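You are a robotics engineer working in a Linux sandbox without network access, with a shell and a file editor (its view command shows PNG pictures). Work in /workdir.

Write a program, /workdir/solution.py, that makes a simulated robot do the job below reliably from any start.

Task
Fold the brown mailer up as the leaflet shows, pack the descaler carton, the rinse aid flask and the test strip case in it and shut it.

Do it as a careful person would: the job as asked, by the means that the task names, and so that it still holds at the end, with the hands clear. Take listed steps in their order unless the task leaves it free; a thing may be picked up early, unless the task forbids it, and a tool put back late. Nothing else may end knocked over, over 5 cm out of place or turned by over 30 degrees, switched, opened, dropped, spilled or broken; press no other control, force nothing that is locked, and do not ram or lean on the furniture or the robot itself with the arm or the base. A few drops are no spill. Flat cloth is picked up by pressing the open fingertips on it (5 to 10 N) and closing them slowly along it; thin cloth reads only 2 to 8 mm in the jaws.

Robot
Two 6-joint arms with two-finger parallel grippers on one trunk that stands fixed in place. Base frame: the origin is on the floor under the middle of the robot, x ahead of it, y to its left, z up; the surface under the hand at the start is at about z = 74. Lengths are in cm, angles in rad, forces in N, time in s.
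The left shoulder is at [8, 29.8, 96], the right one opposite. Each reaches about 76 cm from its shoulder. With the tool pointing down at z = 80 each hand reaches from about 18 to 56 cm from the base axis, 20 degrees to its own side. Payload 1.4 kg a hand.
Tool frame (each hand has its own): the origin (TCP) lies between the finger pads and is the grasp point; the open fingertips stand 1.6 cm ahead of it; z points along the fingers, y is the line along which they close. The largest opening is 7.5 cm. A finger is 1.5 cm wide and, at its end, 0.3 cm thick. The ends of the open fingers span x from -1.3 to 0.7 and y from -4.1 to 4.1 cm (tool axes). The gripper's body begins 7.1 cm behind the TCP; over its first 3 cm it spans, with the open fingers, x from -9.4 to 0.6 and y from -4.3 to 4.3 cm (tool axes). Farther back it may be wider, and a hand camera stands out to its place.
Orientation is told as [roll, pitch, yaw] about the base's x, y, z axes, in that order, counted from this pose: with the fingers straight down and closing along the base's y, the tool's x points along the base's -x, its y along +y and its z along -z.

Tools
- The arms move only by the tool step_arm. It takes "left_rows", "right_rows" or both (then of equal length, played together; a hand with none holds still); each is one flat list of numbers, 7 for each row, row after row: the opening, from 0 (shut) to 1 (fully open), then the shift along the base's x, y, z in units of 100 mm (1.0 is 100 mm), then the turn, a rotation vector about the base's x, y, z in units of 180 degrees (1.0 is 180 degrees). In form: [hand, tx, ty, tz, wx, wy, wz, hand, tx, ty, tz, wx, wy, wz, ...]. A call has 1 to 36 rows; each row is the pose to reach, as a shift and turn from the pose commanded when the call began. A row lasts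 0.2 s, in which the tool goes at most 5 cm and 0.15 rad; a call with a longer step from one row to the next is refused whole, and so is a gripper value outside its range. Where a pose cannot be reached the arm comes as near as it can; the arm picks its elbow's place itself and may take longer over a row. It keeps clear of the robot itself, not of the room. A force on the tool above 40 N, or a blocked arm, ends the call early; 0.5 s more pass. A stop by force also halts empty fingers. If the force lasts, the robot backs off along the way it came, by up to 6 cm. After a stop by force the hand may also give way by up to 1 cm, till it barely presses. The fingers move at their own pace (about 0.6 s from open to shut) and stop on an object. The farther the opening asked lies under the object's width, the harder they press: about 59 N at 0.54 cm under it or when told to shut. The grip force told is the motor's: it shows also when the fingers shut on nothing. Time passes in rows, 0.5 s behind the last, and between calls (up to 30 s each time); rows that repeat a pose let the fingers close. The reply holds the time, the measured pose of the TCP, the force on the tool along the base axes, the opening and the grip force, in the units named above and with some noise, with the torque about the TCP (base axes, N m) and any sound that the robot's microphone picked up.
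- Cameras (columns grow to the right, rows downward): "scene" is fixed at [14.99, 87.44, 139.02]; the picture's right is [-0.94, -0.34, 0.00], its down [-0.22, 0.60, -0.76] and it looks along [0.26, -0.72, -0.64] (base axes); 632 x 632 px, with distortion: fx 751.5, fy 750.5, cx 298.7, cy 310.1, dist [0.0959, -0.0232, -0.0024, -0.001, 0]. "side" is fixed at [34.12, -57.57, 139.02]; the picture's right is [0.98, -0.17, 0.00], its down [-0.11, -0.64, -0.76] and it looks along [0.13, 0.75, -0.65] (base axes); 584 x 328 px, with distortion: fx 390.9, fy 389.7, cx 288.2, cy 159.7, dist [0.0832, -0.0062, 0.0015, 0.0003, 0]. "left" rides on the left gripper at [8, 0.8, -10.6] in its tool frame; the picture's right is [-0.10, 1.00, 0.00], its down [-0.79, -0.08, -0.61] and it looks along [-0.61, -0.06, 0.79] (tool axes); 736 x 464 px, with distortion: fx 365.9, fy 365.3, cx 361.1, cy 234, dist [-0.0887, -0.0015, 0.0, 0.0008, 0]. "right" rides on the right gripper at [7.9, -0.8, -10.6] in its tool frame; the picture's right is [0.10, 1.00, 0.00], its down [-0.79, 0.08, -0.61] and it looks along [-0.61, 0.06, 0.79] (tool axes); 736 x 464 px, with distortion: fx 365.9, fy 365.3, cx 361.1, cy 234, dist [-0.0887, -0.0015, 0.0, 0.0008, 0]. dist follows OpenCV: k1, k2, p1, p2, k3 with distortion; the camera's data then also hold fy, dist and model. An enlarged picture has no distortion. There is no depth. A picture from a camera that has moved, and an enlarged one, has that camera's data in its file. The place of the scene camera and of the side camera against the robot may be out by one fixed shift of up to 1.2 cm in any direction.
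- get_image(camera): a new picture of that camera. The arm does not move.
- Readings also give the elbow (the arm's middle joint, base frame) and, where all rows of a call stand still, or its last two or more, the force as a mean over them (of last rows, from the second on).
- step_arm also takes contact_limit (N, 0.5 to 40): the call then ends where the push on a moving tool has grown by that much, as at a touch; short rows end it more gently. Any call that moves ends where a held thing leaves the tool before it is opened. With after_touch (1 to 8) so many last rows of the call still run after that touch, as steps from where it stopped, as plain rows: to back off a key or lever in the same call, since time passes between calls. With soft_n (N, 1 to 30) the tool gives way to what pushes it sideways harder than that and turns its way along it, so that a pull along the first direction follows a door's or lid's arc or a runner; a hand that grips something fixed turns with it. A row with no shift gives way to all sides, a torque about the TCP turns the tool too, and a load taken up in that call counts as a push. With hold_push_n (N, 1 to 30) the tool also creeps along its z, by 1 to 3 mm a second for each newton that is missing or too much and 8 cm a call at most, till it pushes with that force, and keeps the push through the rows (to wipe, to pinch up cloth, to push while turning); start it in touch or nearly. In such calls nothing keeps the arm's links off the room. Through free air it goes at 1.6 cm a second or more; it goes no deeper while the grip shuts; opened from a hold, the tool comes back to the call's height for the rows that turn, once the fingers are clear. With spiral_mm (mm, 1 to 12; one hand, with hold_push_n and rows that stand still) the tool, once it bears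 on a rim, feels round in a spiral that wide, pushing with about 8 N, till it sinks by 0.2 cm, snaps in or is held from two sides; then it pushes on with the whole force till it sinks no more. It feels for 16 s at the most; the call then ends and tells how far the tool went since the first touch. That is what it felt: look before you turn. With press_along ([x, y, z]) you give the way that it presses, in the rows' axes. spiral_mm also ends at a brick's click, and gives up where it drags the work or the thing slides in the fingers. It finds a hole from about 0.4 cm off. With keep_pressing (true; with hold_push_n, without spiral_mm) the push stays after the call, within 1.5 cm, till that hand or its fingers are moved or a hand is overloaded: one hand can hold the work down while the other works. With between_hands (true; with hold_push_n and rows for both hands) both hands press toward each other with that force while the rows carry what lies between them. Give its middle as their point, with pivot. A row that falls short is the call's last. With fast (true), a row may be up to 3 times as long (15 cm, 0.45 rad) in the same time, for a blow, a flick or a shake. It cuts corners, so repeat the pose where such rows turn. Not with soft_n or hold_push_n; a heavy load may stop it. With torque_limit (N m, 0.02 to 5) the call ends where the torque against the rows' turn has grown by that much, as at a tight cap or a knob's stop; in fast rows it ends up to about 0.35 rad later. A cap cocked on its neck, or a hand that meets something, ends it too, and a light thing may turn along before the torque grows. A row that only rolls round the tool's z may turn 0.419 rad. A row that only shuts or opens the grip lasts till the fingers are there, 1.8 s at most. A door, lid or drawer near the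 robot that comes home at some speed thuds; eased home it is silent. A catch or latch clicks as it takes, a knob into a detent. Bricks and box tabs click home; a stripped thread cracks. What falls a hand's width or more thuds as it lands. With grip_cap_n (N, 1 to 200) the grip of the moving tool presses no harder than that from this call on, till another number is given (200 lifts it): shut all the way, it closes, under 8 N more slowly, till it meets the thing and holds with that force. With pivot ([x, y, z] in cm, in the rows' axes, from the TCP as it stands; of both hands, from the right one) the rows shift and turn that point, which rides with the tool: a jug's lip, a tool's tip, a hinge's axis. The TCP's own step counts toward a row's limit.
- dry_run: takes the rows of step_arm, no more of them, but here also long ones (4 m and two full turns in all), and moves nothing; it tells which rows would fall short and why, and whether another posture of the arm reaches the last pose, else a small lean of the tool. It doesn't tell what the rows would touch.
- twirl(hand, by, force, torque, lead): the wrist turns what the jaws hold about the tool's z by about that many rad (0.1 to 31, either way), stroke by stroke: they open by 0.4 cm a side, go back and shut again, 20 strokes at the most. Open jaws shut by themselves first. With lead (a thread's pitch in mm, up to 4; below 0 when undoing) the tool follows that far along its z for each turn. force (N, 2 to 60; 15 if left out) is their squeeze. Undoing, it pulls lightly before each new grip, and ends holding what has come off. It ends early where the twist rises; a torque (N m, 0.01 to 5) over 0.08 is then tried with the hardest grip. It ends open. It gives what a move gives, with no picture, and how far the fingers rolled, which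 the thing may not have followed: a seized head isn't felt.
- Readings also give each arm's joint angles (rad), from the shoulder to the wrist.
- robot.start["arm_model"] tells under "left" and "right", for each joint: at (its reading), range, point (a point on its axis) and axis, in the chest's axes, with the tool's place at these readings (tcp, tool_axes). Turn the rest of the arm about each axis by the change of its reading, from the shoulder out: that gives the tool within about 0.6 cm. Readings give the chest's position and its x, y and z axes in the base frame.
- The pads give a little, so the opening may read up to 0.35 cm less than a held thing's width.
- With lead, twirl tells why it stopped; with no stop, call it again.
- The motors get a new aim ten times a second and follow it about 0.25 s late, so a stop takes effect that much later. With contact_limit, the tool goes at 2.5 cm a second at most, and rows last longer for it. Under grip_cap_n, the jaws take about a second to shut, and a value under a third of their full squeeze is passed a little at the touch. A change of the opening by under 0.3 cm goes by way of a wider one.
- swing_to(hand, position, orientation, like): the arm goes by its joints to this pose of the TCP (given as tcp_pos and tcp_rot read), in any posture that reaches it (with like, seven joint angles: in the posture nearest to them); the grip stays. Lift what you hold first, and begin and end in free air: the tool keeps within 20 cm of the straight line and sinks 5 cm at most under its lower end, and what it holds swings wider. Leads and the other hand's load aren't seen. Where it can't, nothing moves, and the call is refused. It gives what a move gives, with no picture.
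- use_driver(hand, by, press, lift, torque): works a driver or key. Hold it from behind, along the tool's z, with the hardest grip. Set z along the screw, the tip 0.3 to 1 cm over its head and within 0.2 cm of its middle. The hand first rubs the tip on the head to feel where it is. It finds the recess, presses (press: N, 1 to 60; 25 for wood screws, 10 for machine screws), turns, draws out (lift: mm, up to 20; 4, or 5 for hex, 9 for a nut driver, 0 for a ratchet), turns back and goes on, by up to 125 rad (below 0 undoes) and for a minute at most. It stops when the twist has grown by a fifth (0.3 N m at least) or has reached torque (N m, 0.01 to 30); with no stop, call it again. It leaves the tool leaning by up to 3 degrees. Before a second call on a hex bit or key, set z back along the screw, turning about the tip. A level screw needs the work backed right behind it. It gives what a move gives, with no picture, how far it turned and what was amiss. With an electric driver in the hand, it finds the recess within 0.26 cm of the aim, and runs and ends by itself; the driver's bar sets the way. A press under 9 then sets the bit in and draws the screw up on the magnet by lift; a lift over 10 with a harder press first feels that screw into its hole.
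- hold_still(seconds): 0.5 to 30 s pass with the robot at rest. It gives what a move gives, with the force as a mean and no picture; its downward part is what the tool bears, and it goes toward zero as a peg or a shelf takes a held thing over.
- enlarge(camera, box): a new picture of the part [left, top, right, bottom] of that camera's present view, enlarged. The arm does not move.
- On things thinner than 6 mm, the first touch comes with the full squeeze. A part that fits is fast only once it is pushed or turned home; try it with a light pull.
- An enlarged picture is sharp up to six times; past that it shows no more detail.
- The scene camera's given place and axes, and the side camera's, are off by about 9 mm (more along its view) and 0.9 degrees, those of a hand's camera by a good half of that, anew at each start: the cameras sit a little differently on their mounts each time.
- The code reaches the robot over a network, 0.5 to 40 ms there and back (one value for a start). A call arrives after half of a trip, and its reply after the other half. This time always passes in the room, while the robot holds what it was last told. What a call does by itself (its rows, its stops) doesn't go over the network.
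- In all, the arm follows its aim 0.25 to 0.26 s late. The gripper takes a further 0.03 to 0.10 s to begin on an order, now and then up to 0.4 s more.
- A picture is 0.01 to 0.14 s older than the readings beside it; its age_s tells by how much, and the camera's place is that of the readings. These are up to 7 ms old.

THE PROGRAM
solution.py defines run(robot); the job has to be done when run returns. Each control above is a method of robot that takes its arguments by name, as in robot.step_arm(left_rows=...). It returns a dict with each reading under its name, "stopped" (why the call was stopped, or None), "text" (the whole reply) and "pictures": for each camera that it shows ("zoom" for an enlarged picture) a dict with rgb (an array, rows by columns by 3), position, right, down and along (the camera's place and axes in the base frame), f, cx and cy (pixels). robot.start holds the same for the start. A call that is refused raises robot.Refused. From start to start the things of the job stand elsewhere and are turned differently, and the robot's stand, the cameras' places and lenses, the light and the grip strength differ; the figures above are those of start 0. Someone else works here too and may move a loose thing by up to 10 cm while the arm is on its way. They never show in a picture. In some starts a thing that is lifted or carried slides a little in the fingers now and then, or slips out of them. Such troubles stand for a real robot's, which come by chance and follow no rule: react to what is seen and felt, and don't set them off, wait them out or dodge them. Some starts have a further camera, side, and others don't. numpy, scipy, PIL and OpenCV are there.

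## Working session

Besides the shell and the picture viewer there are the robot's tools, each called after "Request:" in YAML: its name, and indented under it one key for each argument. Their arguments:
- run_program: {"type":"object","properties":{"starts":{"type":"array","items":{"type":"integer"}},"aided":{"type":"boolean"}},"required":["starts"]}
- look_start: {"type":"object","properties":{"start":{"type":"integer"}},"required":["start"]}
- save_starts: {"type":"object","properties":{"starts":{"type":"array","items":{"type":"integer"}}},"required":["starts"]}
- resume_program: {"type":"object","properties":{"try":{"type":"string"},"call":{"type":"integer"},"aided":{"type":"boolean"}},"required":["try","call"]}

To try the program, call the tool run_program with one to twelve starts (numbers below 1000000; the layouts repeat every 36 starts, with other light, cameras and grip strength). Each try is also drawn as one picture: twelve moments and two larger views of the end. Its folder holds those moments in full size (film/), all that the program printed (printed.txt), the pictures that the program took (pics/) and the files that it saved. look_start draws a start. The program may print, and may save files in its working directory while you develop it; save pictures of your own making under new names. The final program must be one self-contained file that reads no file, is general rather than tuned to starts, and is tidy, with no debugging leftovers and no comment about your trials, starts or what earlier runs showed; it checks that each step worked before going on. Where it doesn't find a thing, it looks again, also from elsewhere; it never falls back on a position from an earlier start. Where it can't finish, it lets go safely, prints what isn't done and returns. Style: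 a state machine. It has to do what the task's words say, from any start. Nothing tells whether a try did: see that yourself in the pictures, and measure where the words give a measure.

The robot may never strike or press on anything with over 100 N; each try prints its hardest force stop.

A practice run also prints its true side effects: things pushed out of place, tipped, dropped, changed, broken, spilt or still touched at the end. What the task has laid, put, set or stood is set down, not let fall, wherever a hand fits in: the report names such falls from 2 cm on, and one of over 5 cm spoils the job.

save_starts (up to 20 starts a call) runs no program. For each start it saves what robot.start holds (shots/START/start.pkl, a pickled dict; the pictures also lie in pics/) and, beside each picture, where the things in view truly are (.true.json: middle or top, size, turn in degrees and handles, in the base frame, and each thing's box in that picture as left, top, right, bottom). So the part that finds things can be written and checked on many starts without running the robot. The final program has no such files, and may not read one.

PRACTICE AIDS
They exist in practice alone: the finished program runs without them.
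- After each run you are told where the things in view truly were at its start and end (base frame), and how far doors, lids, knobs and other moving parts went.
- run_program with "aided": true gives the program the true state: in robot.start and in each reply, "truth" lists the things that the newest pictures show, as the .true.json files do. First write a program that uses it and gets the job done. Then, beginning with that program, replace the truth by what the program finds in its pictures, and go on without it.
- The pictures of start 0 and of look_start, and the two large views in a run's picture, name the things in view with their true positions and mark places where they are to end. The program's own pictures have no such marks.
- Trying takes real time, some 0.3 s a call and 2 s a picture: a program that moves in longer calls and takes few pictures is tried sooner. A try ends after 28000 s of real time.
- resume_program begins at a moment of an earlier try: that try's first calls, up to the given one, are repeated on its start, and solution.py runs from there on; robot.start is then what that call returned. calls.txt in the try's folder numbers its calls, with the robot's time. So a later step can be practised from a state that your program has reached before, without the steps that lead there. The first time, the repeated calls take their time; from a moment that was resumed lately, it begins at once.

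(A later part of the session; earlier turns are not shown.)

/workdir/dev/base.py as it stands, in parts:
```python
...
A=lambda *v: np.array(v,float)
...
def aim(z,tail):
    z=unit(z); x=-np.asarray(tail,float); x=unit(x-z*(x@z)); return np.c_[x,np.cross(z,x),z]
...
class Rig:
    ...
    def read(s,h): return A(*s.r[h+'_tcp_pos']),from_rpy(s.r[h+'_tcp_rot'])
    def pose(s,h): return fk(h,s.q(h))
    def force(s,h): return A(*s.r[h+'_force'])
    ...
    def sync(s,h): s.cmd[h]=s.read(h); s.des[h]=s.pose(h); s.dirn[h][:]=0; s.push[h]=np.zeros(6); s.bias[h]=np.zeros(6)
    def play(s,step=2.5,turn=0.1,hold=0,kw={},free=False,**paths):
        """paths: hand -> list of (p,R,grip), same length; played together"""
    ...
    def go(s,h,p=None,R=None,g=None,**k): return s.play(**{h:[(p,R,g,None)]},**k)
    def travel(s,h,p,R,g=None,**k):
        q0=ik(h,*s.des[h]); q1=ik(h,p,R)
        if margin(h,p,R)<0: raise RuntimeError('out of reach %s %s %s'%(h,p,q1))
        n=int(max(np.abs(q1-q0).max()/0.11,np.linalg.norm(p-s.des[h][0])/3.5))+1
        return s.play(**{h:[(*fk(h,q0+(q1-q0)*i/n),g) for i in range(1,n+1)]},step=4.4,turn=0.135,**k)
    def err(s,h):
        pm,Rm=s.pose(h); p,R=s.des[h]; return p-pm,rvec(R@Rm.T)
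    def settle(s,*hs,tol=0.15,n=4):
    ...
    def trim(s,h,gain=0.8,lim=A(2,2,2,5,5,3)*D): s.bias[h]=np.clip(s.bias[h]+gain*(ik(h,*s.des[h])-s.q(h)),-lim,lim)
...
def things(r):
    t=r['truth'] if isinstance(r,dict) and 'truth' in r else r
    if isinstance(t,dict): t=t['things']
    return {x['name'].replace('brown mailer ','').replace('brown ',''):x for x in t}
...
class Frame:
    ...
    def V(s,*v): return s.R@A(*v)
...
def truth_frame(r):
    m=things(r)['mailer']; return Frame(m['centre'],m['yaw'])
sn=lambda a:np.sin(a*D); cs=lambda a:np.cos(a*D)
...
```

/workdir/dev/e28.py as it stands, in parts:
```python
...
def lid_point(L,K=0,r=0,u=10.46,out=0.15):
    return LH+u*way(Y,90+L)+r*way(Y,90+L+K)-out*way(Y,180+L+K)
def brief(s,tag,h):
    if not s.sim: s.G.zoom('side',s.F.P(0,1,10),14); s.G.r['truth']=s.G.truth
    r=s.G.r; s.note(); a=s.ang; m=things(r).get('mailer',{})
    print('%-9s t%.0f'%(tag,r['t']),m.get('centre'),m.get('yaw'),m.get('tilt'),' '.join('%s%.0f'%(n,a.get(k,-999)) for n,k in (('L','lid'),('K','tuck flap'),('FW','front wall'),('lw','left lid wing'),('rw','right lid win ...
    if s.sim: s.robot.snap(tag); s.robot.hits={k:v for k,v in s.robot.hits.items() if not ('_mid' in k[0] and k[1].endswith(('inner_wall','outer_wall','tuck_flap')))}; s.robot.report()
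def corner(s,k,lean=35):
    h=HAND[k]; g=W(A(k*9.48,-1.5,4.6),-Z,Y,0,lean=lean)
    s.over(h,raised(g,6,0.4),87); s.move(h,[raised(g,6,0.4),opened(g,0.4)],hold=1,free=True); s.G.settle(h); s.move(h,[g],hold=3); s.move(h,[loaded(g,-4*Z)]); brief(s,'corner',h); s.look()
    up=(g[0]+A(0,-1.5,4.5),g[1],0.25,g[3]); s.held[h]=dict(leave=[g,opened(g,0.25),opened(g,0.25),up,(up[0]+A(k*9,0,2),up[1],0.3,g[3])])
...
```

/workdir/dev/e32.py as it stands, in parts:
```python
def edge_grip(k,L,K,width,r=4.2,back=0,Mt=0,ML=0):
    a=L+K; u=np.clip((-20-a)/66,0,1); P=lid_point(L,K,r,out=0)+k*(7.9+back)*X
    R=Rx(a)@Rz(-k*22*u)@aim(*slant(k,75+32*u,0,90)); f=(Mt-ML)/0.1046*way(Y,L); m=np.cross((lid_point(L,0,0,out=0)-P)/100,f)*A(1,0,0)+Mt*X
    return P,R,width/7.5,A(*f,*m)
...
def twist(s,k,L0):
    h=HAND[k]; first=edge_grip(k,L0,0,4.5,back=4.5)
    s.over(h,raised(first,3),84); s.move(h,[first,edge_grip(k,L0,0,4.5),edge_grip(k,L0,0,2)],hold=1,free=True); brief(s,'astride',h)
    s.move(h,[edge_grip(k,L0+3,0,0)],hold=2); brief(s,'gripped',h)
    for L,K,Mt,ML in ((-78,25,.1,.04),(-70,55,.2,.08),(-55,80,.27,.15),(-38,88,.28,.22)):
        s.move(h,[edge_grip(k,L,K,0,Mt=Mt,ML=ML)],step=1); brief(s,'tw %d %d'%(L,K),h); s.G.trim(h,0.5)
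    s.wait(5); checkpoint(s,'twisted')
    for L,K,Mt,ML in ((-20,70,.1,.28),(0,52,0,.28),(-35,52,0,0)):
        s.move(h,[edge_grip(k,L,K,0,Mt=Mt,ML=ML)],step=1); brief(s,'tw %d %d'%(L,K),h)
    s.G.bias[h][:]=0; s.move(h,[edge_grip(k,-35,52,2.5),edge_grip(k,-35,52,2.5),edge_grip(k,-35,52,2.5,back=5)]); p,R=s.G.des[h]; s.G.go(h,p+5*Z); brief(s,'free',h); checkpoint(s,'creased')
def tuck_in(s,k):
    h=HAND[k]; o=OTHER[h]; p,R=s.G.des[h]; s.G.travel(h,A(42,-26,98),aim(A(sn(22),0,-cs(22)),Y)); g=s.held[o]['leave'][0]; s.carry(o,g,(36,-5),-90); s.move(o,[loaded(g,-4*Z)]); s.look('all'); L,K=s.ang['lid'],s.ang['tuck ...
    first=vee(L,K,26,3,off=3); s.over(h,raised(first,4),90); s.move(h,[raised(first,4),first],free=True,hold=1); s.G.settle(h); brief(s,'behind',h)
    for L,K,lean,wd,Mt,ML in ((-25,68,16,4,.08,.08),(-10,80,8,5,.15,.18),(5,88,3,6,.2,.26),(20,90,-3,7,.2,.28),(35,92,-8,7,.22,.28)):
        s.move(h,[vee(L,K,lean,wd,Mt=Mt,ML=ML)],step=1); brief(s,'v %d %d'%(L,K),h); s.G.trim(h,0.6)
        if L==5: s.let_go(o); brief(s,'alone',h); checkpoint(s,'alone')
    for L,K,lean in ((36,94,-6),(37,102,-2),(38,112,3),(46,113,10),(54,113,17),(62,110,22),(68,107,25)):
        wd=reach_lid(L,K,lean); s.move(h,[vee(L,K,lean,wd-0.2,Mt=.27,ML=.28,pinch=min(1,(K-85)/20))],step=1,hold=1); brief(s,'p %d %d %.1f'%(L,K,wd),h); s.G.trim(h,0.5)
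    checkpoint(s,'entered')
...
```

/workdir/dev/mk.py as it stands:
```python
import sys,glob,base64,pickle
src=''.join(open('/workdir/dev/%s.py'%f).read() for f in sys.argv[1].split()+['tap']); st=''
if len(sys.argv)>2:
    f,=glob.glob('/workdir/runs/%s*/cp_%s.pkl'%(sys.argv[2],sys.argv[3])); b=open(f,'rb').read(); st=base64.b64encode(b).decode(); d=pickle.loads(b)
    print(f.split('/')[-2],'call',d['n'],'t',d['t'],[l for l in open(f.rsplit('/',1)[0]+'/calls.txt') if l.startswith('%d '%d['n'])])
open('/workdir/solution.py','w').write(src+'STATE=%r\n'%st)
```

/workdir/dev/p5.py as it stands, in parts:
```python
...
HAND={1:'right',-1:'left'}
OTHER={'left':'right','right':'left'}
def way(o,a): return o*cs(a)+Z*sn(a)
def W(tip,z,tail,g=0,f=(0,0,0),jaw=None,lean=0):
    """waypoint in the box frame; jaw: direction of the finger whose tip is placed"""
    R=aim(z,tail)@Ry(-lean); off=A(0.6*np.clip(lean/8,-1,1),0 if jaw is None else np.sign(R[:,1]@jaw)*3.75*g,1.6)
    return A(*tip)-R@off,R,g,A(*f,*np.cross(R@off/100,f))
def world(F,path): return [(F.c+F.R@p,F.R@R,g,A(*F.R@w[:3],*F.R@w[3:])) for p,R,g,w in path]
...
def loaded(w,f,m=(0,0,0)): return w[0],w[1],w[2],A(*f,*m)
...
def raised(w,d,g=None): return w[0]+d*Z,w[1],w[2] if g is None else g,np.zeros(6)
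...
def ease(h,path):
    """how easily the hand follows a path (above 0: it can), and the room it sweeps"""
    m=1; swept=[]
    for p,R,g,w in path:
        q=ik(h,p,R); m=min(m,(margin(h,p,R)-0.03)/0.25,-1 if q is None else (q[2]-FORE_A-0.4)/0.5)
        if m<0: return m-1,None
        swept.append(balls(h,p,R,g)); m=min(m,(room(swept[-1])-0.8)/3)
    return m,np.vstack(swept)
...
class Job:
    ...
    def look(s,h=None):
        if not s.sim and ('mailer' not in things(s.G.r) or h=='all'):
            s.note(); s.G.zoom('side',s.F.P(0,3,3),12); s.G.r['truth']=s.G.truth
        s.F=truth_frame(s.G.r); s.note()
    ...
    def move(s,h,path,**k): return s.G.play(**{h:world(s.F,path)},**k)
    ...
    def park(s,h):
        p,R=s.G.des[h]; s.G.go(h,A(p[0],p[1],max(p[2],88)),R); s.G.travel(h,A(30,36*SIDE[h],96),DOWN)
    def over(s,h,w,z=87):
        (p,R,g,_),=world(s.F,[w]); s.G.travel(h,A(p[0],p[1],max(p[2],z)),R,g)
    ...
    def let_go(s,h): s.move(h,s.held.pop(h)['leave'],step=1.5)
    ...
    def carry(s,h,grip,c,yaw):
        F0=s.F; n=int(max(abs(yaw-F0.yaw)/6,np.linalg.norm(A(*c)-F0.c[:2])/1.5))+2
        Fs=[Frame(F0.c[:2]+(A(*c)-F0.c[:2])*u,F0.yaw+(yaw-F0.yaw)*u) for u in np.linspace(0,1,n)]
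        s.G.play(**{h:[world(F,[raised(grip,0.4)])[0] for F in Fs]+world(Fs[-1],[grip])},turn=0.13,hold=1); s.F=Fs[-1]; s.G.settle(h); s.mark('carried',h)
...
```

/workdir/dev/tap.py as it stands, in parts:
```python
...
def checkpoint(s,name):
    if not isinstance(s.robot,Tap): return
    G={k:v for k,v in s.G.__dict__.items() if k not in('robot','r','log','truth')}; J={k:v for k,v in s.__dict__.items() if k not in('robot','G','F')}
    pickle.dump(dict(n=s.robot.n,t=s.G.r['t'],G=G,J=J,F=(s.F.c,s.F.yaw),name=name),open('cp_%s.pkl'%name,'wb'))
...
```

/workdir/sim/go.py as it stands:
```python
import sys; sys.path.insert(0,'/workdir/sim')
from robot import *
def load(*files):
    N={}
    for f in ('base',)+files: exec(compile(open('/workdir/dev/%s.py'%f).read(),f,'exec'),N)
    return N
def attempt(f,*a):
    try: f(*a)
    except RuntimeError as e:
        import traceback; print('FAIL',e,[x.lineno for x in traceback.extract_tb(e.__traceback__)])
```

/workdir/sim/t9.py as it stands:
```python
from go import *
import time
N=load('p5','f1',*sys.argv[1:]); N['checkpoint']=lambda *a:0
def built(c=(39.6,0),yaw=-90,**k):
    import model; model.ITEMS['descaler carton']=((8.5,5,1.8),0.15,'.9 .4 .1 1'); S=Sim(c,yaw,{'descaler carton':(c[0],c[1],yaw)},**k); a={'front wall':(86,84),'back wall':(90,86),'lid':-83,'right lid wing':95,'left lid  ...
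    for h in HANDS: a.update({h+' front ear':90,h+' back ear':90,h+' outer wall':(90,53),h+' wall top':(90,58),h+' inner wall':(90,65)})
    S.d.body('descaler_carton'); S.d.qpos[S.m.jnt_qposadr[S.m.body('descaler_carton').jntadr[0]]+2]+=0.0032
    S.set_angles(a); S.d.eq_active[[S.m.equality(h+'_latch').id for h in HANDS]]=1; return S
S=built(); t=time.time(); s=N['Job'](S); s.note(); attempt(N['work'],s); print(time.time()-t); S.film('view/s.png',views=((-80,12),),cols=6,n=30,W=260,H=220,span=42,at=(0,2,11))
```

View /workdir/view/s.png

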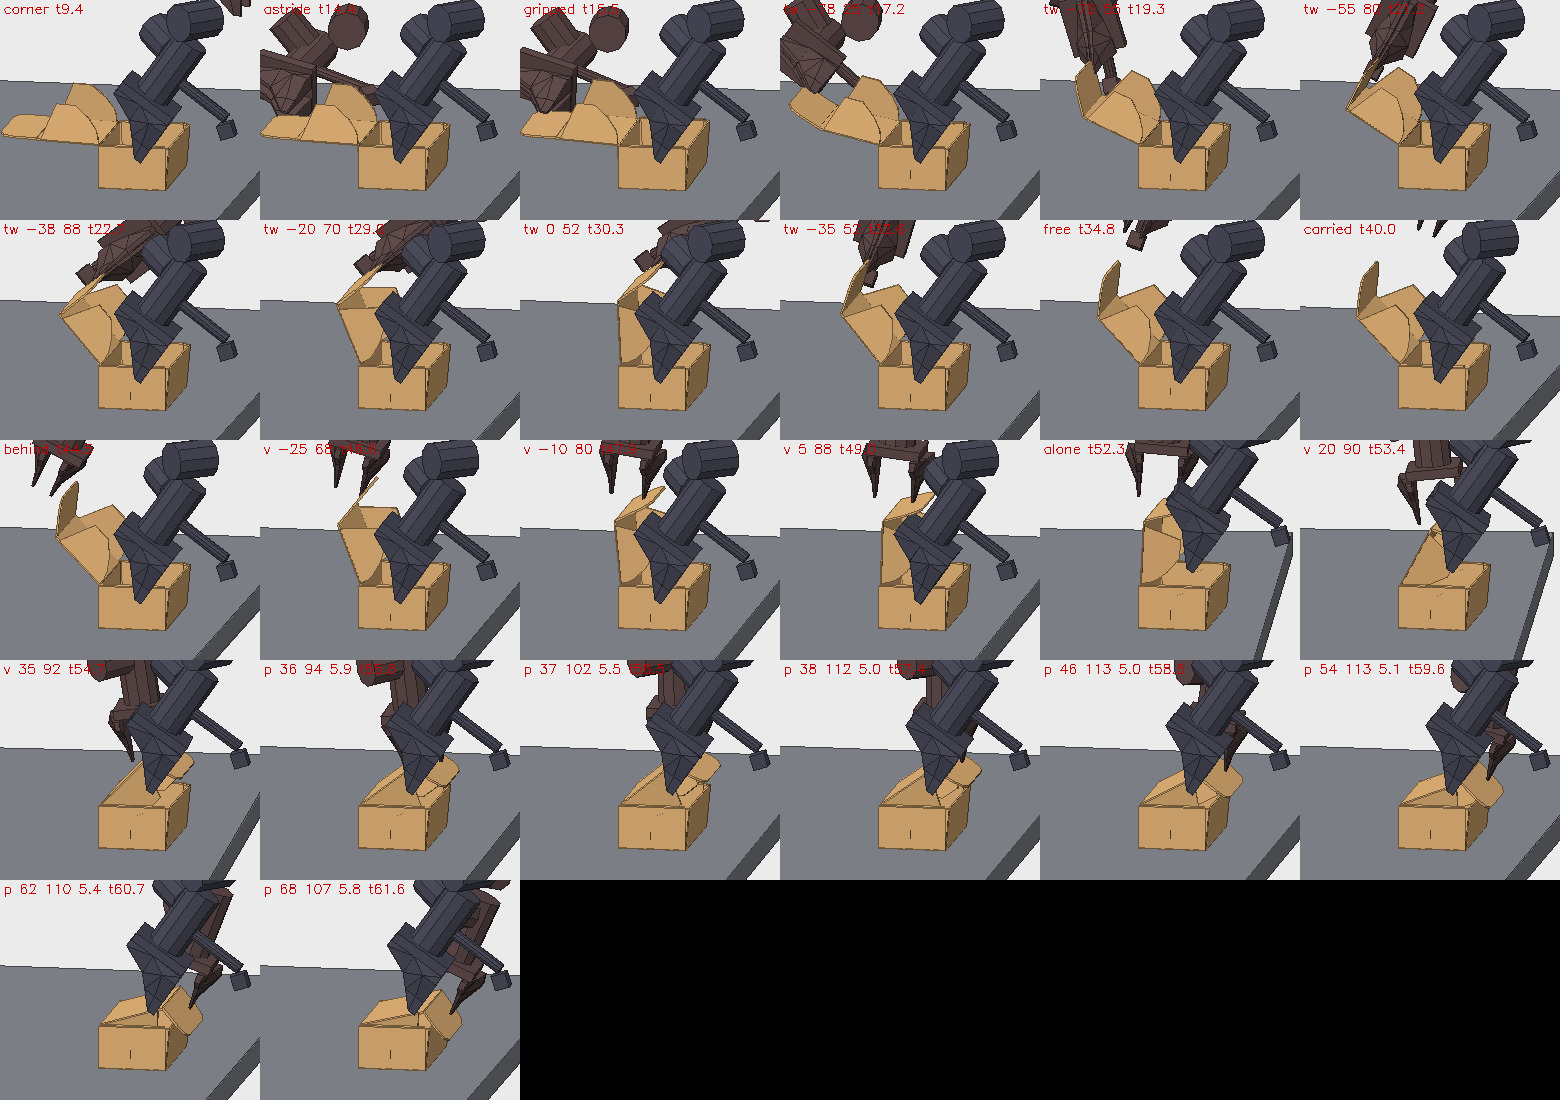

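```bash
cd /workdir; python - <<'E'
s=open('dev/e32.py').read()
s=s.replace("((-25,68,16,4,.08,.08),(-10,80,8,5,.15,.18),(5,88,3,6,.2,.26),(20,90,-3,7,.2,.28),(35,92,-8,7,.22,.28))","((-38,66,22,4,.06,.03),(-33,80,17,5,.14,.05),(-28,90,12,6,.2,.08),(-10,92,5,7,.2,.18),(10,92,-2,7,.2,.27),(25,92,-6,7,.2,.28),(35,92,-8,7,.22,.28))").replace("if L==5:","if L==-28:").replace("(0,52,0,.28)","(-3,55,0,.28)")
s=s.replace("s.let_go(o); brief(s,'alone',h)","s.let_go(o); p,R=s.G.des[o]; s.G.go(o,p+A(0,10,3)); brief(s,'alone',h)")
open('dev/e32.py','w').write(s)
E
sim/run sim/t9.py e28 e32 | tail -22; sim/run dev/mk.py "base p5 f1 e28 e32" 048 corner
```

```text
tw -3 55  t30 [39.8, 0.1, 74.1] -90 0 L-7 K58 FW85 lw103 rw95 e [-0.  -0.1 -0.2] F [ 2. 12. -2.]
tw -35 52 t32 [39.7, 0.1, 74.1] -90 0 L-40 K57 FW85 lw102 rw95 e [-0.  -0.2 -0.1] F [ -1. -13.   2.]
free      t35 [39.8, -0.1, 74.1] -89 0 L-45 K50 FW85 lw102 rw95 e [ 0.  -0.1 -0.2] F [-5. -2. -5.]
carried   t40 [36.0, -4.9, 74.2] y-89 t0 BW=90 FW=85 LBE=90 LFE=90 LIW=98 LLW=102 LOW=90 LWT=82 L=-45 RBE=90 RFE=90 RIW=93 RLW=95 ROW=89 RWT=86 TF=50 | e [0.1  0.03 0.05] w [-0. -0. -0.] F [-6. -4.  4.] g 0.91 45.0
   hits: left_mid1/left_outer_wall t35-40 22.2N; left_mid-1/left_inner_wall t35-40 15.6N
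behind    t44 [36.0, -5.1, 74.1] -89 0 L-45 K50 FW85 lw102 rw95 e [-0.  -0.  -0.1] F [-12.  18.   7.]
v -38 66  t46 [35.9, -5.2, 74.1] -90 0 L-35 K63 FW85 lw102 rw95 e [-0.   0.2  0.2] F [-10.  14.   6.]
v -33 80  t47 [35.8, -5.2, 74.1] -90 0 L-27 K63 FW85 lw102 rw95 e [ 0.1 -0.   0.1] F [ 12. -14.  -4.]
v -28 90  t48 [35.8, -5.2, 74.1] -90 0 L-23 K70 FW85 lw102 rw95 e [ 0.1 -0.4 -0.2] F [ 12. -15.  -3.]
alone     t52 [35.7, -5.2, 74.1] -90 0 L-22 K70 FW85 lw102 rw95 e [ 0.1 -0.3 -0.1] F [ 11. -14.  -2.]
v -10 92  t54 [35.7, -5.2, 74.1] -90 0 L-2 K76 FW85 lw102 rw95 e [ 0.2  0.3 -0. ] F [-2.  4. 10.]
v 10 92   t55 [35.7, -5.2, 74.1] -90 0 L20 K70 FW85 lw102 rw95 e [ 0.3  0.5 -0.1] F [-11.  13.   9.]
v 25 92   t56 [35.7, -5.2, 74.1] -90 0 L34 K73 FW85 lw102 rw95 e [ 0.3  0.4 -0.1] F [-11.  11.   9.]
v 35 92   t57 [36.3, -5.5, 74.1] -89 0 L45 K72 FW85 lw102 rw95 e [-0.1 -0.1 -0.1] F [-8.  7.  8.]
p 36 94 5.9 t58 [37.1, -5.6, 74.1] -89 0 L51 K68 FW85 lw102 rw95 e [-0.2 -0.3  0.4] F [-9. 10.  6.]
p 37 102 5.5 t59 [37.3, -5.6, 74.1] -89 0 L54 K64 FW85 lw102 rw95 e [-0.2  0.2  0.3] F [-9. 10.  5.]
p 38 112 5.0 t60 [37.4, -5.6, 74.1] -89 0 L56 K65 FW85 lw102 rw95 e [-0.2  0.7  0.2] F [-9.  9.  4.]
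p 46 113 5.0 t61 [37.4, -5.6, 74.1] -89 0 L63 K65 FW85 lw102 rw95 e [-0.2  0.7  0.3] F [-9.  7.  3.]
p 54 113 5.1 t62 [37.6, -5.6, 74.1] -88 0 L70 K64 FW85 lw102 rw95 e [-0.3  0.4  0.3] F [-9.  6.  2.]
p 62 110 5.4 t63 [37.8, -5.6, 74.1] -88 0 L74 K65 FW85 lw102 rw95 e [-0.3  0.3  0.2] F [-9.  6.  1.]
p 68 107 5.8 t64 [37.9, -5.6, 74.1] -88 0 L77 K66 FW85 lw102 rw95 e [-0.3  0.1  0.1] F [-5.  3.  4.]
12.251701593399048
048_start20 call 379 t 696.4 ['379 696.4 s enlarge\n']
```

Request:
resume_program:
  try: "048_start20"
  call: 379
  aided: true

```text
start 20: the program crashed; ended at 705 s after 12 calls; force stops 0; side effects: kit box flap is still touched; kit box left side is still touched; kit box left inner is still touched; picture: runs/053_start20/film.png
truly, at the start (base frame, cm): brown mailer middle [41.6, -2.1, 74.1], turned -83.0 degrees; descaler carton middle [42.7, -38.3, 74.9], turned -108.0 degrees; brown mailer inside top [42.0, -2.0, 74.3], turned -83.0 degrees; rinse aid flask middle [62.6, 20.5, 75.0], turned 138.0 degrees; test strip case middle [63.7, -33.5, 74.8], turned 97.0 degrees; brown mailer right front ear middle [34.5, -15.0, 74.1], turned to -0.0 degrees (shut 90.0, open 0.0); brown mailer front wall middle [32.9, -3.2, 74.1], turned to -0.0 degrees (shut 90.0, open 0.0); brown mailer right outer wall middle [43.3, -15.3, 74.1], turned to -0.0 degrees (shut 90.0, open 0.0); brown mailer right wall top middle [43.7, -19.0, 74.1], turned to 0.0 degrees (shut 90.0, open 0.0); brown mailer right inner wall middle [44.2, -22.7, 74.1], turned to 0.0 degrees (shut 90.0, open 0.0); brown mailer right back ear middle [51.7, -12.8, 74.1], turned to 0.0 degrees (shut 90.0, open 0.0); brown mailer left inner wall middle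 [39.1, 18.6, 74.1], turned to 0.0 degrees (shut 90.0, open 0.0); cream pot middle [63.3, 61.0, 77.1], turned 90.0 degrees; brown mailer left front ear middle [31.5, 8.6, 74.1], turned to -0.0 degrees (shut 90.0, open 0.0); brown mailer back wall middle [50.4, -1.0, 74.1], turned to -0.0 degrees (shut 90.0, open 0.0); brown mailer left wall top middle [39.5, 14.9, 74.1], turned to 0.0 degrees (shut 90.0, open 0.0)
truly, at the end (base frame, cm): brown mailer middle [39.6, -1.9, 74.7], turned -85.0 degrees; descaler carton middle [42.7, -38.3, 74.9], turned -108.0 degrees; brown mailer inside top [40.0, -1.8, 74.8], turned -85.0 degrees; rinse aid flask middle [62.6, 20.5, 75.0], turned 138.0 degrees; test strip case middle [63.7, -33.5, 74.8], turned 97.0 degrees; brown mailer left wall top middle [38.8, 7.9, 81.1], turned to 83.8 degrees (shut 90.0, open 0.0); brown mailer left front ear middle [35.5, 7.5, 77.7], turned to 90.0 degrees (shut 90.0, open 0.0); brown mailer left outer wall middle [38.8, 8.1, 77.7], turned to 90.3 degrees (shut 90.0, open 0.0); brown mailer tuck flap middle [57.1, 0.3, 87.1], turned to 16.0 degrees (shut 90.0, open 0.0); brown mailer right lid wing middle [49.6, -9.1, 86.2], turned to 91.9 degrees (shut 90.0, open 0.0); brown mailer front wall middle [34.0, -2.2, 78.1], turned to 85.6 degrees (shut 90.0, open 0.0); brown mailer lid middle [49.8, -0.5, 83.4], turned to -69.1 degrees (shut 90.0, open 0.0); brown mailer back wall middle [45.0, -1.2, 78.1], turned to 90.6 degrees (shut 90.0, open 0.0); brown mailer left lid wing middle [48.1, 7.6, 85.3], turned to 101.9 degrees (shut 90.0, open 0.0); brown mailer right back ear middle [43.4, -10.9, 78.4], turned to 89.5 degrees (shut 90.0, open 0.0); brown mailer right inner wall middle [40.4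, -10.8, 78.6], turned to 89.5 degrees (shut 90.0, open 0.0)
truly, parts that move: brown mailer right front ear turns from 90 (shut) to 0 (open) degrees: -0 at the start, -0 to 89.6 on the way, 89.6 at the end; brown mailer front wall turns from 90 (shut) to 0 (open) degrees: -0 at the start, -0 to 85.6 on the way, 85.6 at the end; brown mailer right outer wall turns from 90 (shut) to 0 (open) degrees: -0 at the start, -0 to 89.6 on the way, 89.6 at the end; brown mailer right wall top turns from 90 (shut) to 0 (open) degrees: 0 at the start, 0 to 89.9 on the way, 89.9 at the end; brown mailer right inner wall turns from 90 (shut) to 0 (open) degrees: 0 at the start, 0 to 89.5 on the way, 89.5 at the end; brown mailer right back ear turns from 90 (shut) to 0 (open) degrees: 0 at the start, 0 to 89.5 on the way, 89.5 at the end; brown mailer left inner wall turns from 90 (shut) to 0 (open) degrees: 0 at the start, 0 to 96.9 on the way, 96.5 at the end; brown mailer left front ear turns from 90 (shut) to 0 (open) degrees: -0 at the start, -0 to 90 on the way, 90 at the end
resumed corner 696.4 696.4
astride   t702 [39.6, -1.1, 74.2] -85.0 0 L-86 K0 FW86 lw102 rw92 e [-0.1  0.3 -0.5] F [-1.  2. -1.]
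gripped   t703 [39.6, -1.4, 74.4] -85.0 2 L-87 K4 FW86 lw102 rw92 e [-0.3  0.4 -0.4] F [-1.  8. -1.]
tw -78 25 t705 [39.6, -1.9, 74.7] -85.0 3 L-69 K16 FW86 lw102 rw92 e [-0.4  0.7 -2.3] F [-2. -4.  4.]
Traceback (most recent call last):
  File "solution.py", line 404, in run
    def run(robot): work(begin(robot))
                    ~~~~^^^^^^^^^^^^^^
  File "solution.py", line 436, in work
    twist(s,1,s.ang.get('lid',-86)); tuck_in(s,1)
    ~~~~~^^^^^^^^^^^^^^^^^^^^^^^^^^
  File "solution.py", line 419, in twist
    s.move(h,[edge_grip(k,L,K,0,Mt=Mt,ML=ML)],step=1); brief(s,'tw %d %d'%(L,K),h); s.G.trim(h,0.5)
    ~~~~~~^^^^^^^^^^^^^^^^^^^^^^^^^^^^^^^^^^^^^^^^^^^
  File "solution.py", line 295, in move
    def move(s,h,path,**k): return s.G.play(**{h:world(s.F,path)},**k)
                                   ~~~~~~~~^^^^^^^^^^^^^^^^^^^^^^^^^^^
  File "solution.py", line 100, in play
    if margin(h,p,R)<0: raise RuntimeError('out of reach %s %s %s'%(h,p,ik(h,p,R)))
                        ^^^^^^^^^^^^^^^^^^^^^^^^^^^^^^^^^^^^^^^^^^^^^^^^^^^^^^^^^^^
RuntimeError: out of reach right [57.86 -7.43 87.23] None
```

```bash
cd /workdir; cat > sim/t12.py <<'E'
from go import *
N=load('p5','f1','e28','e32'); globals().update(N)
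steps=((-86,0),(-78,25),(-70,55),(-55,80),(-45,88),(-38,88),(-20,70),(-3,55))
for yaw in (-80,-90,-100,-110,-120):
  for c in ((39,0),(36,0),(36,-5),(39,-6),(42,-8),(33,-3)):
    F=Frame(c,yaw); print(yaw,c,' '.join('%5.2f'%ease('right',world(F,[edge_grip(1,L,K,0)]))[0] for L,K in steps),'|',' '.join('%5.2f'%ease('right',world(F,[w]))[0] for w in (raised(vee(-44,50,26,3,off=3),4),vee(-28,90,12,6),vee(35,92,-8,7))),'| %.2f'%ease('left',world(F,[W(A(-9.48,-1.5,4.6),-Z,Y,0,lean=35)]))[0])
E
sim/run sim/t12.py
```

```text
-80 (39, 0)  0.32 -1.32 -37.12  0.81  0.83  0.85  0.85  0.86 | -37.12 -37.12  0.22 | 1.00
-80 (36, 0)  0.98  0.49 -37.12  0.83  0.88  0.90  0.91  0.93 | -37.12  0.12  0.61 | 0.51
-80 (36, -5)  0.96  0.05 -37.12  0.58  0.56  0.51  0.43  0.27 |  0.34  0.85  1.00 | 0.51
-80 (39, -6)  0.25 -37.12 -37.12  0.11 -1.00 -1.01 -1.21 -1.47 | -1.23  0.51  0.79 | 1.00
-80 (42, -8) -37.12 -37.12 -37.12 -1.66 -2.00 -2.13 -2.44 -2.86 | -37.12  0.17  0.60 | 1.00
-80 (33, -3)  1.00  0.38 -1.52  0.73  0.70  0.68  0.68  0.66 |  0.56  1.00  1.00 | -0.49
-90 (39, 0)  1.00  0.82  0.53  1.00  1.00  1.00  1.00  1.00 | -37.12 -37.12  0.28 | 1.00
-90 (36, 0)  1.00  0.84  0.78  1.00  1.00  1.00  1.00  1.00 | -37.12  0.18  0.68 | 0.98
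-90 (36, -5)  1.00  0.53  0.71  0.88  0.95  0.99  1.00  1.00 |  0.40  0.87  1.00 | 0.98
-90 (39, -6)  1.00  0.48 -1.53  0.82  0.86  0.87  0.88  0.90 | -1.15  0.53  0.83 | 1.00
-90 (42, -8)  0.67  0.05 -37.12  0.74  0.71  0.70  0.70  0.69 | -37.12  0.18  0.63 | 1.00
-90 (33, -3)  1.00  0.66  0.73  1.00  1.00  1.00  1.00  1.00 |  0.62  1.00  1.00 | -0.02
-100 (39, 0)  1.00  1.00  0.99  1.00  1.00  1.00  1.00  1.00 | -37.12 -37.12  0.38 | 1.00
-100 (36, 0)  1.00  1.00  1.00  1.00  1.00  1.00  1.00  0.93 | -37.12  0.27  0.77 | 1.00
-100 (36, -5)  1.00  0.87  0.79  1.00  1.00  1.00  1.00  0.79 |  0.48  0.91  1.00 | 1.00
-100 (39, -6)  1.00  0.81  0.77  1.00  1.00  1.00  1.00  1.00 | -1.02  0.57  0.90 | 1.00
-100 (42, -8)  1.00  0.70  0.66  1.00  1.00  1.00  1.00  1.00 | -37.12  0.22  0.68 | 1.00
-100 (33, -3)  1.00  1.00  0.87  1.00  1.00  1.00  0.84  0.39 |  0.70  1.00  1.00 | 0.60
-110 (39, 0)  1.00  1.00  1.00  1.00  1.00  1.00  1.00  0.91 | -37.12 -1.48  0.50 | 1.00
-110 (36, 0)  1.00  1.00  1.00  1.00  1.00  1.00  0.85  0.50 | -1.28  0.38  0.88 | 1.00
-110 (36, -5)  1.00  1.00  1.00  1.00  1.00  0.99  0.67  0.25 |  0.59  0.97  1.00 | 1.00
-110 (39, -6)  1.00  1.00  0.98  1.00  1.00  1.00  1.00  0.66 |  0.13  0.64  0.99 | 1.00
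-110 (42, -8)  1.00  1.00  0.90  1.00  1.00  1.00  1.00  1.00 | -37.12  0.30  0.77 | 1.00
-110 (33, -3)  1.00  1.00  1.00  1.00  0.88  0.56  0.29 -1.07 |  0.80  1.00  1.00 | 1.00
-120 (39, 0)  1.00  1.00  1.00  1.00  1.00  1.00  0.88  0.63 | -37.12 -1.17  0.64 | 1.00
-120 (36, 0)  1.00  1.00  1.00  1.00  0.87  0.64  0.47  0.27 | -1.00  0.44  1.00 | 1.00
-120 (36, -5)  1.00  1.00  1.00  1.00  0.69  0.41  0.18 -1.10 |  0.70  0.95  1.00 | 1.00
-120 (39, -6)  1.00  1.00  1.00  1.00  1.00  0.86  0.58  0.24 |  0.29  0.73  1.00 | 1.00
-120 (42, -8)  1.00  1.00  1.00  1.00  1.00  1.00  1.00  0.60 | -1.27  0.39  0.87 | 1.00
-120 (33, -3)  1.00  1.00  1.00  0.92  0.29  0.04 -1.11 -1.30 |  0.91  1.00  1.00 | 1.00
```

```bash
cd /workdir; python - <<'E'
s=open('dev/e32.py').read()
s=s.replace("p,R=s.G.des[h]; s.G.travel(h,A(42,-26,98),aim(A(sn(22),0,-cs(22)),Y)); g=s.held[o]['leave'][0]; s.carry(o,g,(36,-5),-90); s.move(o,[loaded(g,-4*Z)]); ","p,R=s.G.des[h]; s.G.travel(h,A(42,-28,100),aim(A(sn(22),0,-cs(22)),Y)); ")
s=s.replace("    twist(s,1,s.ang","    o='left'; g=s.held[o]['leave'][0]; s.carry(o,g,(36.5,-5),-100); s.move(o,[loaded(g,-6*Z)]); s.look('all'); checkpoint(s,'moved')\n    twist(s,1,s.ang")
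open('dev/e32.py','w').write(s)
E
sim/run sim/t9.py e28 e32 | grep -E "FAIL|hits"; sim/run dev/mk.py "base p5 f1 e28 e32" 048 corner
```

```text
   hits: left_mid1/left_outer_wall t10-12 15.8N; left_mid-1/left_inner_wall t10-12 16.8N
048_start20 call 379 t 696.4 ['379 696.4 s enlarge\n']
```

Request:
resume_program:
  try: "048_start20"
  call: 379
  aided: true

```text
start 20: the program ran to its end; ended at 764 s after 100 calls; force stops 0; side effects: kit box lid is still touched; kit box flap is still touched; picture: runs/054_start20/film.png
truly, at the start (base frame, cm): brown mailer middle [41.6, -2.1, 74.1], turned -83.0 degrees; descaler carton middle [42.7, -38.3, 74.9], turned -108.0 degrees; brown mailer inside top [42.0, -2.0, 74.3], turned -83.0 degrees; rinse aid flask middle [62.6, 20.5, 75.0], turned 138.0 degrees; test strip case middle [63.7, -33.5, 74.8], turned 97.0 degrees; brown mailer right front ear middle [34.5, -15.0, 74.1], turned to -0.0 degrees (shut 90.0, open 0.0); brown mailer front wall middle [32.9, -3.2, 74.1], turned to -0.0 degrees (shut 90.0, open 0.0); brown mailer right outer wall middle [43.3, -15.3, 74.1], turned to -0.0 degrees (shut 90.0, open 0.0); brown mailer right wall top middle [43.7, -19.0, 74.1], turned to 0.0 degrees (shut 90.0, open 0.0); brown mailer right inner wall middle [44.2, -22.7, 74.1], turned to 0.0 degrees (shut 90.0, open 0.0); brown mailer right back ear middle [51.7, -12.8, 74.1], turned to 0.0 degrees (shut 90.0, open 0.0); brown mailer left inner wall middle [39.1, 18.6, 74.1], turned to 0.0 degrees (shut 90.0, open 0.0); cream pot middle [63.3, 61.0, 77.1], turned 90.0 degrees; brown mailer left front ear middle [31.5, 8.6, 74.1], turned to -0.0 degrees (shut 90.0, open 0.0);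 brown mailer back wall middle [50.4, -1.0, 74.1], turned to -0.0 degrees (shut 90.0, open 0.0); brown mailer left wall top middle [39.5, 14.9, 74.1], turned to 0.0 degrees (shut 90.0, open 0.0)
truly, at the end (base frame, cm): brown mailer middle [38.2, -5.7, 74.1], turned -103.0 degrees; descaler carton middle [42.7, -38.3, 74.9], turned -108.0 degrees; rinse aid flask middle [62.6, 20.5, 75.0], turned 138.0 degrees; test strip case middle [63.7, -33.5, 74.8], turned 97.0 degrees; brown mailer tuck flap middle [31.6, -4.2, 81.0], turned to 65.8 degrees (shut 90.0, open 0.0); brown mailer lid middle [38.4, -5.8, 82.2], turned to 76.1 degrees (shut 90.0, open 0.0); brown mailer front wall middle [32.7, -4.4, 77.6], turned to 85.6 degrees (shut 90.0, open 0.0); brown mailer right lid wing middle [35.9, -14.0, 79.7], turned to 91.9 degrees (shut 90.0, open 0.0); brown mailer right wall top middle [36.0, -15.0, 81.1], turned to 89.8 degrees (shut 90.0, open 0.0); brown mailer right front ear middle [32.8, -14.2, 77.6], turned to 89.6 degrees (shut 90.0, open 0.0); brown mailer right inner wall middle [36.1, -14.6, 77.7], turned to 89.6 degrees (shut 90.0, open 0.0); brown mailer right outer wall middle [35.9, -15.3, 77.6], turned to 89.6 degrees (shut 90.0, open 0.0); brown mailer left lid wing middle [39.8, 2.3, 79.8], turned to 101.8 degrees (shut 90.0, open 0.0); brown mailer back wall middle [43.4, -7.0, 77.6], turned to 90.7 degrees (shut 90.0, open 0.0); brown mailer left wall top middle [40.4, 3.5, 81.1], turned to 82.8 degrees (shut 90.0, open 0.0); brown mailer left front ear middle [37.2, 4.3, 77.6], turned to 89.7 degrees (shut 90.0, open 0.0)
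truly, parts that move: brown mailer right front ear turns from 90 (shut) to 0 (open) degrees: -0 at the start, -0 to 89.6 on the way, 89.6 at the end; brown mailer front wall turns from 90 (shut) to 0 (open) degrees: -0 at the start, -0 to 85.6 on the way, 85.6 at the end; brown mailer right outer wall turns from 90 (shut) to 0 (open) degrees: -0 at the start, -0 to 89.6 on the way, 89.6 at the end; brown mailer right wall top turns from 90 (shut) to 0 (open) degrees: 0 at the start, 0 to 89.9 on the way, 89.8 at the end; brown mailer right inner wall turns from 90 (shut) to 0 (open) degrees: 0 at the start, 0 to 89.6 on the way, 89.6 at the end; brown mailer right back ear turns from 90 (shut) to 0 (open) degrees: 0 at the start, 0 to 0 on the way, 0 at the end; brown mailer left inner wall turns from 90 (shut) to 0 (open) degrees: 0 at the start, 0 to 97.6 on the way, 96.6 at the end; brown mailer left front ear turns from 90 (shut) to 0 (open) degrees: -0 at the start, -0 to 90 on the way, 89.7 at the end
-0.1  0.1] F [-1.  3.  0.]
tw -78 25 t712 [36.7, -5.0, 74.3] -99.0 1 L-74 K20 FW86 lw102 rw92 e [-0.5 -0.  -1.2] F [-2.  0.  1.]
tw -70 55 t714 [36.7, -5.0, 74.3] -99.0 1 L-72 K57 FW86 lw102 rw92 e [-0.2 -0.2 -0.4] F [0. 0. 1.]
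tw -55 80 t716 [36.6, -5.0, 74.3] -100.0 1 L-59 K85 FW86 lw102 rw92 e [-0.2 -0.  -0.1] F [2. 3. 1.]
tw -38 88 t717 [36.6, -4.9, 74.3] -100.0 1 L-44 K95 FW86 lw102 rw92 e [-0.3 -0.3  0.2] F [ 5.  1. -0.]
tw -20 70 t724 [36.6, -4.8, 74.3] -100.0 1 L-25 K76 FW86 lw102 rw92 e [-0.2 -0.1 -0.1] F [4. 2. 0.]
tw -3 55  t726 [35.5, -4.7, 74.3] -105.0 1 L-25 K77 FW86 lw103 rw92 e [-0.8 -1.3  0.4] F [ 4.  9. -3.]
tw -35 52 t728 [36.1, -4.8, 74.3] -101.0 1 L-44 K61 FW86 lw102 rw92 e [-0.3 -0.2  0.3] F [ 3. -2.  1.]
free      t730 [36.1, -4.8, 74.2] -101.0 0 L-55 K54 FW86 lw102 rw92 e [-0.7 -0.  -0.8] F [-1. -1. -0.]
behind    t741 [36.1, -4.8, 74.2] -101.0 0 L-55 K54 FW86 lw102 rw92 e [-0.6  0.3 -0.1] F [ 2. -3. -0.]
v -38 66  t743 [36.1, -4.8, 74.2] -101.0 0 L-33 K70 FW86 lw102 rw92 e [-0.5  0.6  0.4] F [-3.  4.  2.]
v -33 80  t744 [36.1, -4.8, 74.2] -101.0 0 L-27 K79 FW86 lw102 rw92 e [-0.5  0.2  0.3] F [ 3. -2.  1.]
v -28 90  t745 [36.1, -4.8, 74.1] -101.0 0 L-25 K100 FW86 lw102 rw92 e [-0.5 -0.1  0.8] F [ 4. -1.  4.]
alone     t751 [35.2, -4.5, 74.1] -105.0 0 L-26 K101 FW86 lw102 rw92 e [-0.8  0.8  1. ] F [ 2. -0.  4.]
v -10 92  t752 [35.2, -4.5, 74.1] -105.0 0 L-0 K103 FW86 lw102 rw92 e [-0.5  1.4  1.2] F [-2.  0.  4.]
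v 10 92   t754 [36.3, -5.8, 74.1] -103.0 0 L28 K82 FW86 lw102 rw92 e [-1.2  1.3  1.1] F [-3.  3.  2.]
v 25 92   t755 [37.0, -5.9, 74.1] -103.0 0 L42 K76 FW86 lw102 rw92 e [-1.1  0.4  1.1] F [-3.  2.  2.]
v 35 92   t756 [37.5, -5.9, 74.1] -102.0 0 L52 K74 FW86 lw102 rw92 e [-0.8 -0.2  1.1] F [-3.  2.  1.]
p 36 94 5.9 t757 [37.7, -5.7, 74.1] -102.0 0 L52 K65 FW86 lw102 rw92 e [-0.5  0.1  0.7] F [-3.  4.  1.]
p 37 102 5.5 t758 [37.0, -5.8, 74.1] -102.0 0 L54 K65 FW86 lw102 rw92 e [-0.7  0.9  0.5] F [-2.  2.  0.]
p 38 112 5.0 t759 [37.0, -5.8, 74.1] -102.0 0 L59 K66 FW86 lw102 rw92 e [-0.8  1.4  0.6] F [-2.  2.  2.]
p 46 113 5.0 t760 [37.1, -5.9, 74.1] -102.0 0 L64 K66 FW86 lw102 rw92 e [-0.8  1.1  0.5] F [-3.  2.  1.]
p 54 113 5.1 t761 [37.4, -5.9, 74.1] -102.0 0 L71 K66 FW86 lw102 rw92 e [-0.7  0.8  0.6] F [-3.  0.  1.]
p 62 110 5.4 t763 [37.7, -5.9, 74.1] -103.0 0 L75 K66 FW86 lw102 rw92 e [-0.5  0.5  0.3] F [-2.  1.  1.]
p 68 107 5.8 t764 [38.2, -5.7, 74.1] -103.0 0 L76 K66 FW86 lw102 rw92 e [-0.1  0.1 -0.1] F [ 0. -0.  2.]
```

```bash
cd /workdir; cat > dev/e33.py <<'E'
def stop(k,off=0,F=0,out=0):
    return W(A(k*(2.5+out),6.3+off,3.9+0.55*out),-way(k*X,30),Y,5/7.5,-F*Y)
def hook(L,K,lean,width,r,N=0,T=0,x=-1,off=0):
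    f=-N*way(Y,L+K)+T*way(Y,90+L+K); return W(lid_point(L,K,r,out=0.3+off)+x*X,-way(Y,90+lean),-X,width/7.5,f,-Y)
def where(s,h):
    p,R=s.G.pose(h); F=truth_frame(s.G.r) if 'mailer' in things(s.G.r) else s.F; g=s.G.r[h+'_gripper_width']; L,K=s.ang['lid'],s.ang['tuck flap']
    t=min((F.R.T@(p+R@A(0,k*g/2,1.6)-F.c) for k in (1,-1)),key=lambda v:v[1])-lid_point(L,K,0,out=0); print('      r %.1f off %.1f'%(t@way(Y,90+L+K),t@way(Y,L+K)),'left e',np.round(s.F.R.T@s.G.err('left')[0],1),np.round(s.F.R.T@s.G.force('left')))
def tuck_in(s,k):
    h=HAND[k]; o=OTHER[h]; p,R=s.G.des[h]; s.G.travel(h,A(42,-28,100),aim(A(sn(22),0,-cs(22)),Y)); s.look('all'); L,K=s.ang['lid'],s.ang['tuck flap']
    first=hook(L,K,28,3,5,off=2.5,x=2); s.over(h,raised(first,3),90); s.move(h,[raised(first,3),first],free=True,hold=1); s.G.settle(h); brief(s,'behind',h)
    for L,K,lean,wd,N,T,x in ((-46,62,24,4,0.5,0,2),(-38,70,20,4,1.3,0,2),(-33,80,16,5,2.4,-0.5,2),(-30,90,12,6,3.2,-0.5,2)):
        s.move(h,[hook(L,K,lean,wd,5.1,N,T,x)],step=1); brief(s,'v %d %d'%(L,K),h); where(s,h); s.G.trim(h,0.6)
    s.G.sync(o); p,R=s.G.des[o]; up=s.F.V(0,-1.5,4.5); s.G.play(**{o:[(p,R,0.33),(p,R,0.33),(p+up,R,0.33),(p+up+s.F.V(-k*10,0,2),R,0.5)]},step=1.5); s.held.pop(o); brief(s,'alone',h); s.look(); checkpoint(s,'alone')
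    for L,K,lean,N,T in ((-15,92,8,3.5,0),(5,94,3,3.6,0.7)):
        s.move(h,[hook(L,K,lean,7,5,N,T,2)],step=1); brief(s,'v %d %d'%(L,K),h); where(s,h); s.G.trim(h,0.6)
    s.look(); w=stop(-k,2,0,12); (p,R,g,_),=world(s.F,[w]); s.G.travel(o,p,R,g); s.move(o,[stop(-k,2),stop(-k,0.2)],free=True); s.G.settle(o); brief(s,'stop',o); checkpoint(s,'stop')
    sweep(s,k)
def sweep(s,k):
    h=HAND[k]; o=OTHER[h]
    for L,K,lean,N,T,F in ((12,105,3,5,1.5,0),(20,114,3,7,2.5,0),(30,114,5,7,2.5,1),(40,114,9,7,2.5,2.5),(48,114,13,7,2.5,3.5),(55,114,17,7,2.5,4),(62,113,21,7,2.5,4)):
        s.G.play(step=1,**{h:world(s.F,[hook(L,K,lean,7,5,N,T,2)]),o:world(s.F,[stop(-k,0,F)])}); brief(s,'s %d %d'%(L,K),h); where(s,h); s.G.trim(h,0.4)
    checkpoint(s,'entered')
def work(s):
    if s.sim:
        s.park('left'); s.park('right'); corner(s,-1); o='left'; g=s.held[o]['leave'][0]; s.carry(o,g,(36.5,-5),-100); s.move(o,[loaded(g,-6*Z)]); s.look('all'); twist(s,1,-86)
    tuck_in(s,1)
E
sim/run sim/t9.py e28 e32 e33 | tail -32; sim/run dev/mk.py "base p5 f1 e28 e32 e33" 054 creased
```

```text
tw -35 52 t36 [36.1, -5.2, 74.1] -100 0 L-40 K59 FW85 lw102 rw95 e [-0.1 -0.4 -0. ] F [ -2. -11.   2.]
free      t38 [36.0, -5.3, 74.1] -101 0 L-47 K51 FW85 lw102 rw95 e [ 0.  -0.1 -0.1] F [-5.  1. -6.]
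behind    t45 [35.9, -5.4, 74.1] -101 0 L-47 K51 FW85 lw102 rw95 e [-0.  -0.  -0.1] F [-13.  13.   6.]
v -46 62  t46 [35.8, -5.4, 74.1] -101 0 L-42 K60 FW85 lw102 rw95 e [ 0.1 -0.2 -0.4] F [-13.  13.   6.]
      r 4.7 off 1.3 left e [-0.4  0.4  0.1] [-3. -5.  7.]
v -38 70  t47 [35.7, -5.4, 74.1] -102 0 L-32 K61 FW85 lw102 rw95 e [0.  0.4 0.3] F [ 2.  0. -5.]
      r 4.0 off 0.3 left e [-0.5  0.5  0.1] [-3. -5.  7.]
v -33 80  t48 [35.6, -5.4, 74.1] -102 0 L-27 K66 FW85 lw102 rw95 e [0. 0. 0.] F [ 15. -11.  -4.]
      r 3.8 off 0.2 left e [-0.5  0.5  0.2] [-4. -4.  7.]
v -30 90  t49 [35.6, -5.4, 74.1] -102 0 L-24 K75 FW85 lw102 rw95 e [ 0.  -0.1 -0.2] F [ 15. -12.  -3.]
      r 3.7 off 0.2 left e [-0.5  0.5  0.2] [-3. -5.  7.]
alone     t52 [35.6, -5.4, 74.1] -102 0 L-23 K76 FW85 lw102 rw95 e [ 0.1  0.  -0.2] F [ 14. -12.  -3.]
v -15 92  t53 [35.5, -5.4, 74.1] -102 0 L-7 K80 FW85 lw102 rw95 e [ 0.2  0.1 -0. ] F [-13.  12.   9.]
      r 3.6 off 0.1 left e [1.3 1.8 1.9] [ 6. 10. -2.]
v 5 94    t54 [35.5, -5.4, 74.1] -102 0 L15 K78 FW85 lw102 rw95 e [0.2 0.4 0.1] F [-13.  10.   9.]
      r 3.5 off 0.0 left e [1.3 1.9 1.9] [ 5. 10. -2.]
stop      t63 [33.9, -9.4, 74.1] -114 0 L16 K76 FW85 lw103 rw95 e [ 2.2 -0.2 -1. ] F [-8. 18.  1.]
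s 12 105  t64 [33.9, -9.5, 74.1] -114 0 L23 K91 FW85 lw103 rw95 e [-0.5  0.8 -0. ] F [-12.   8.  10.]
      r 3.4 off 0.1 left e [ 2.1 -0.4 -1. ] [-8. 19.  1.]
s 20 114  t65 [33.9, -9.5, 74.1] -114 0 L31 K109 FW85 lw103 rw95 e [-0.5  0.6  0. ] F [-11.   4.  10.]
      r 3.3 off 0.3 left e [ 2.1 -0.4 -1. ] [-8. 19.  1.]
s 30 114  t66 [33.9, -9.5, 74.1] -114 0 L41 K114 FW85 lw103 rw95 e [-0.3  0.3  0.1] F [-11.   3.   9.]
      r 3.2 off 0.2 left e [ 2.1 -0.4 -1. ] [-7. 18.  2.]
s 40 114  t66 [33.9, -9.6, 74.1] -114 0 L51 K116 FW85 lw105 rw95 e [-0.2  0.1  0.1] F [-11.   1.   7.]
      r 3.1 off 0.1 left e [ 2.1 -0.4 -1. ] [-7. 16.  2.]
s 48 114  t67 [33.9, -9.6, 74.1] -114 0 L56 K116 FW85 lw105 rw95 e [-0. -0.  0.] F [-11.  -1.   6.]
      r 3.6 off 0.1 left e [ 2.  -0.4 -1. ] [-7. 15.  3.]
s 55 114  t68 [34.0, -9.7, 74.1] -113 0 L61 K116 FW85 lw105 rw95 e [-0.  -0.2 -0. ] F [-10.  -2.   4.]
      r 3.9 off 0.1 left e [ 2.  -0.4 -1. ] [-7. 14.  3.]
s 62 113  t69 [34.0, -9.9, 74.1] -113 0 L65 K116 FW85 lw105 rw95 e [-0.  -0.4 -0.2] F [-9. -3.  4.]
      r 4.4 off 0.1 left e [ 1.9 -0.4 -1. ] [-6. 14.  3.]
13.283218622207642
054_start20 call 422 t 729.9 ['422 729.9 s enlarge\n']
```

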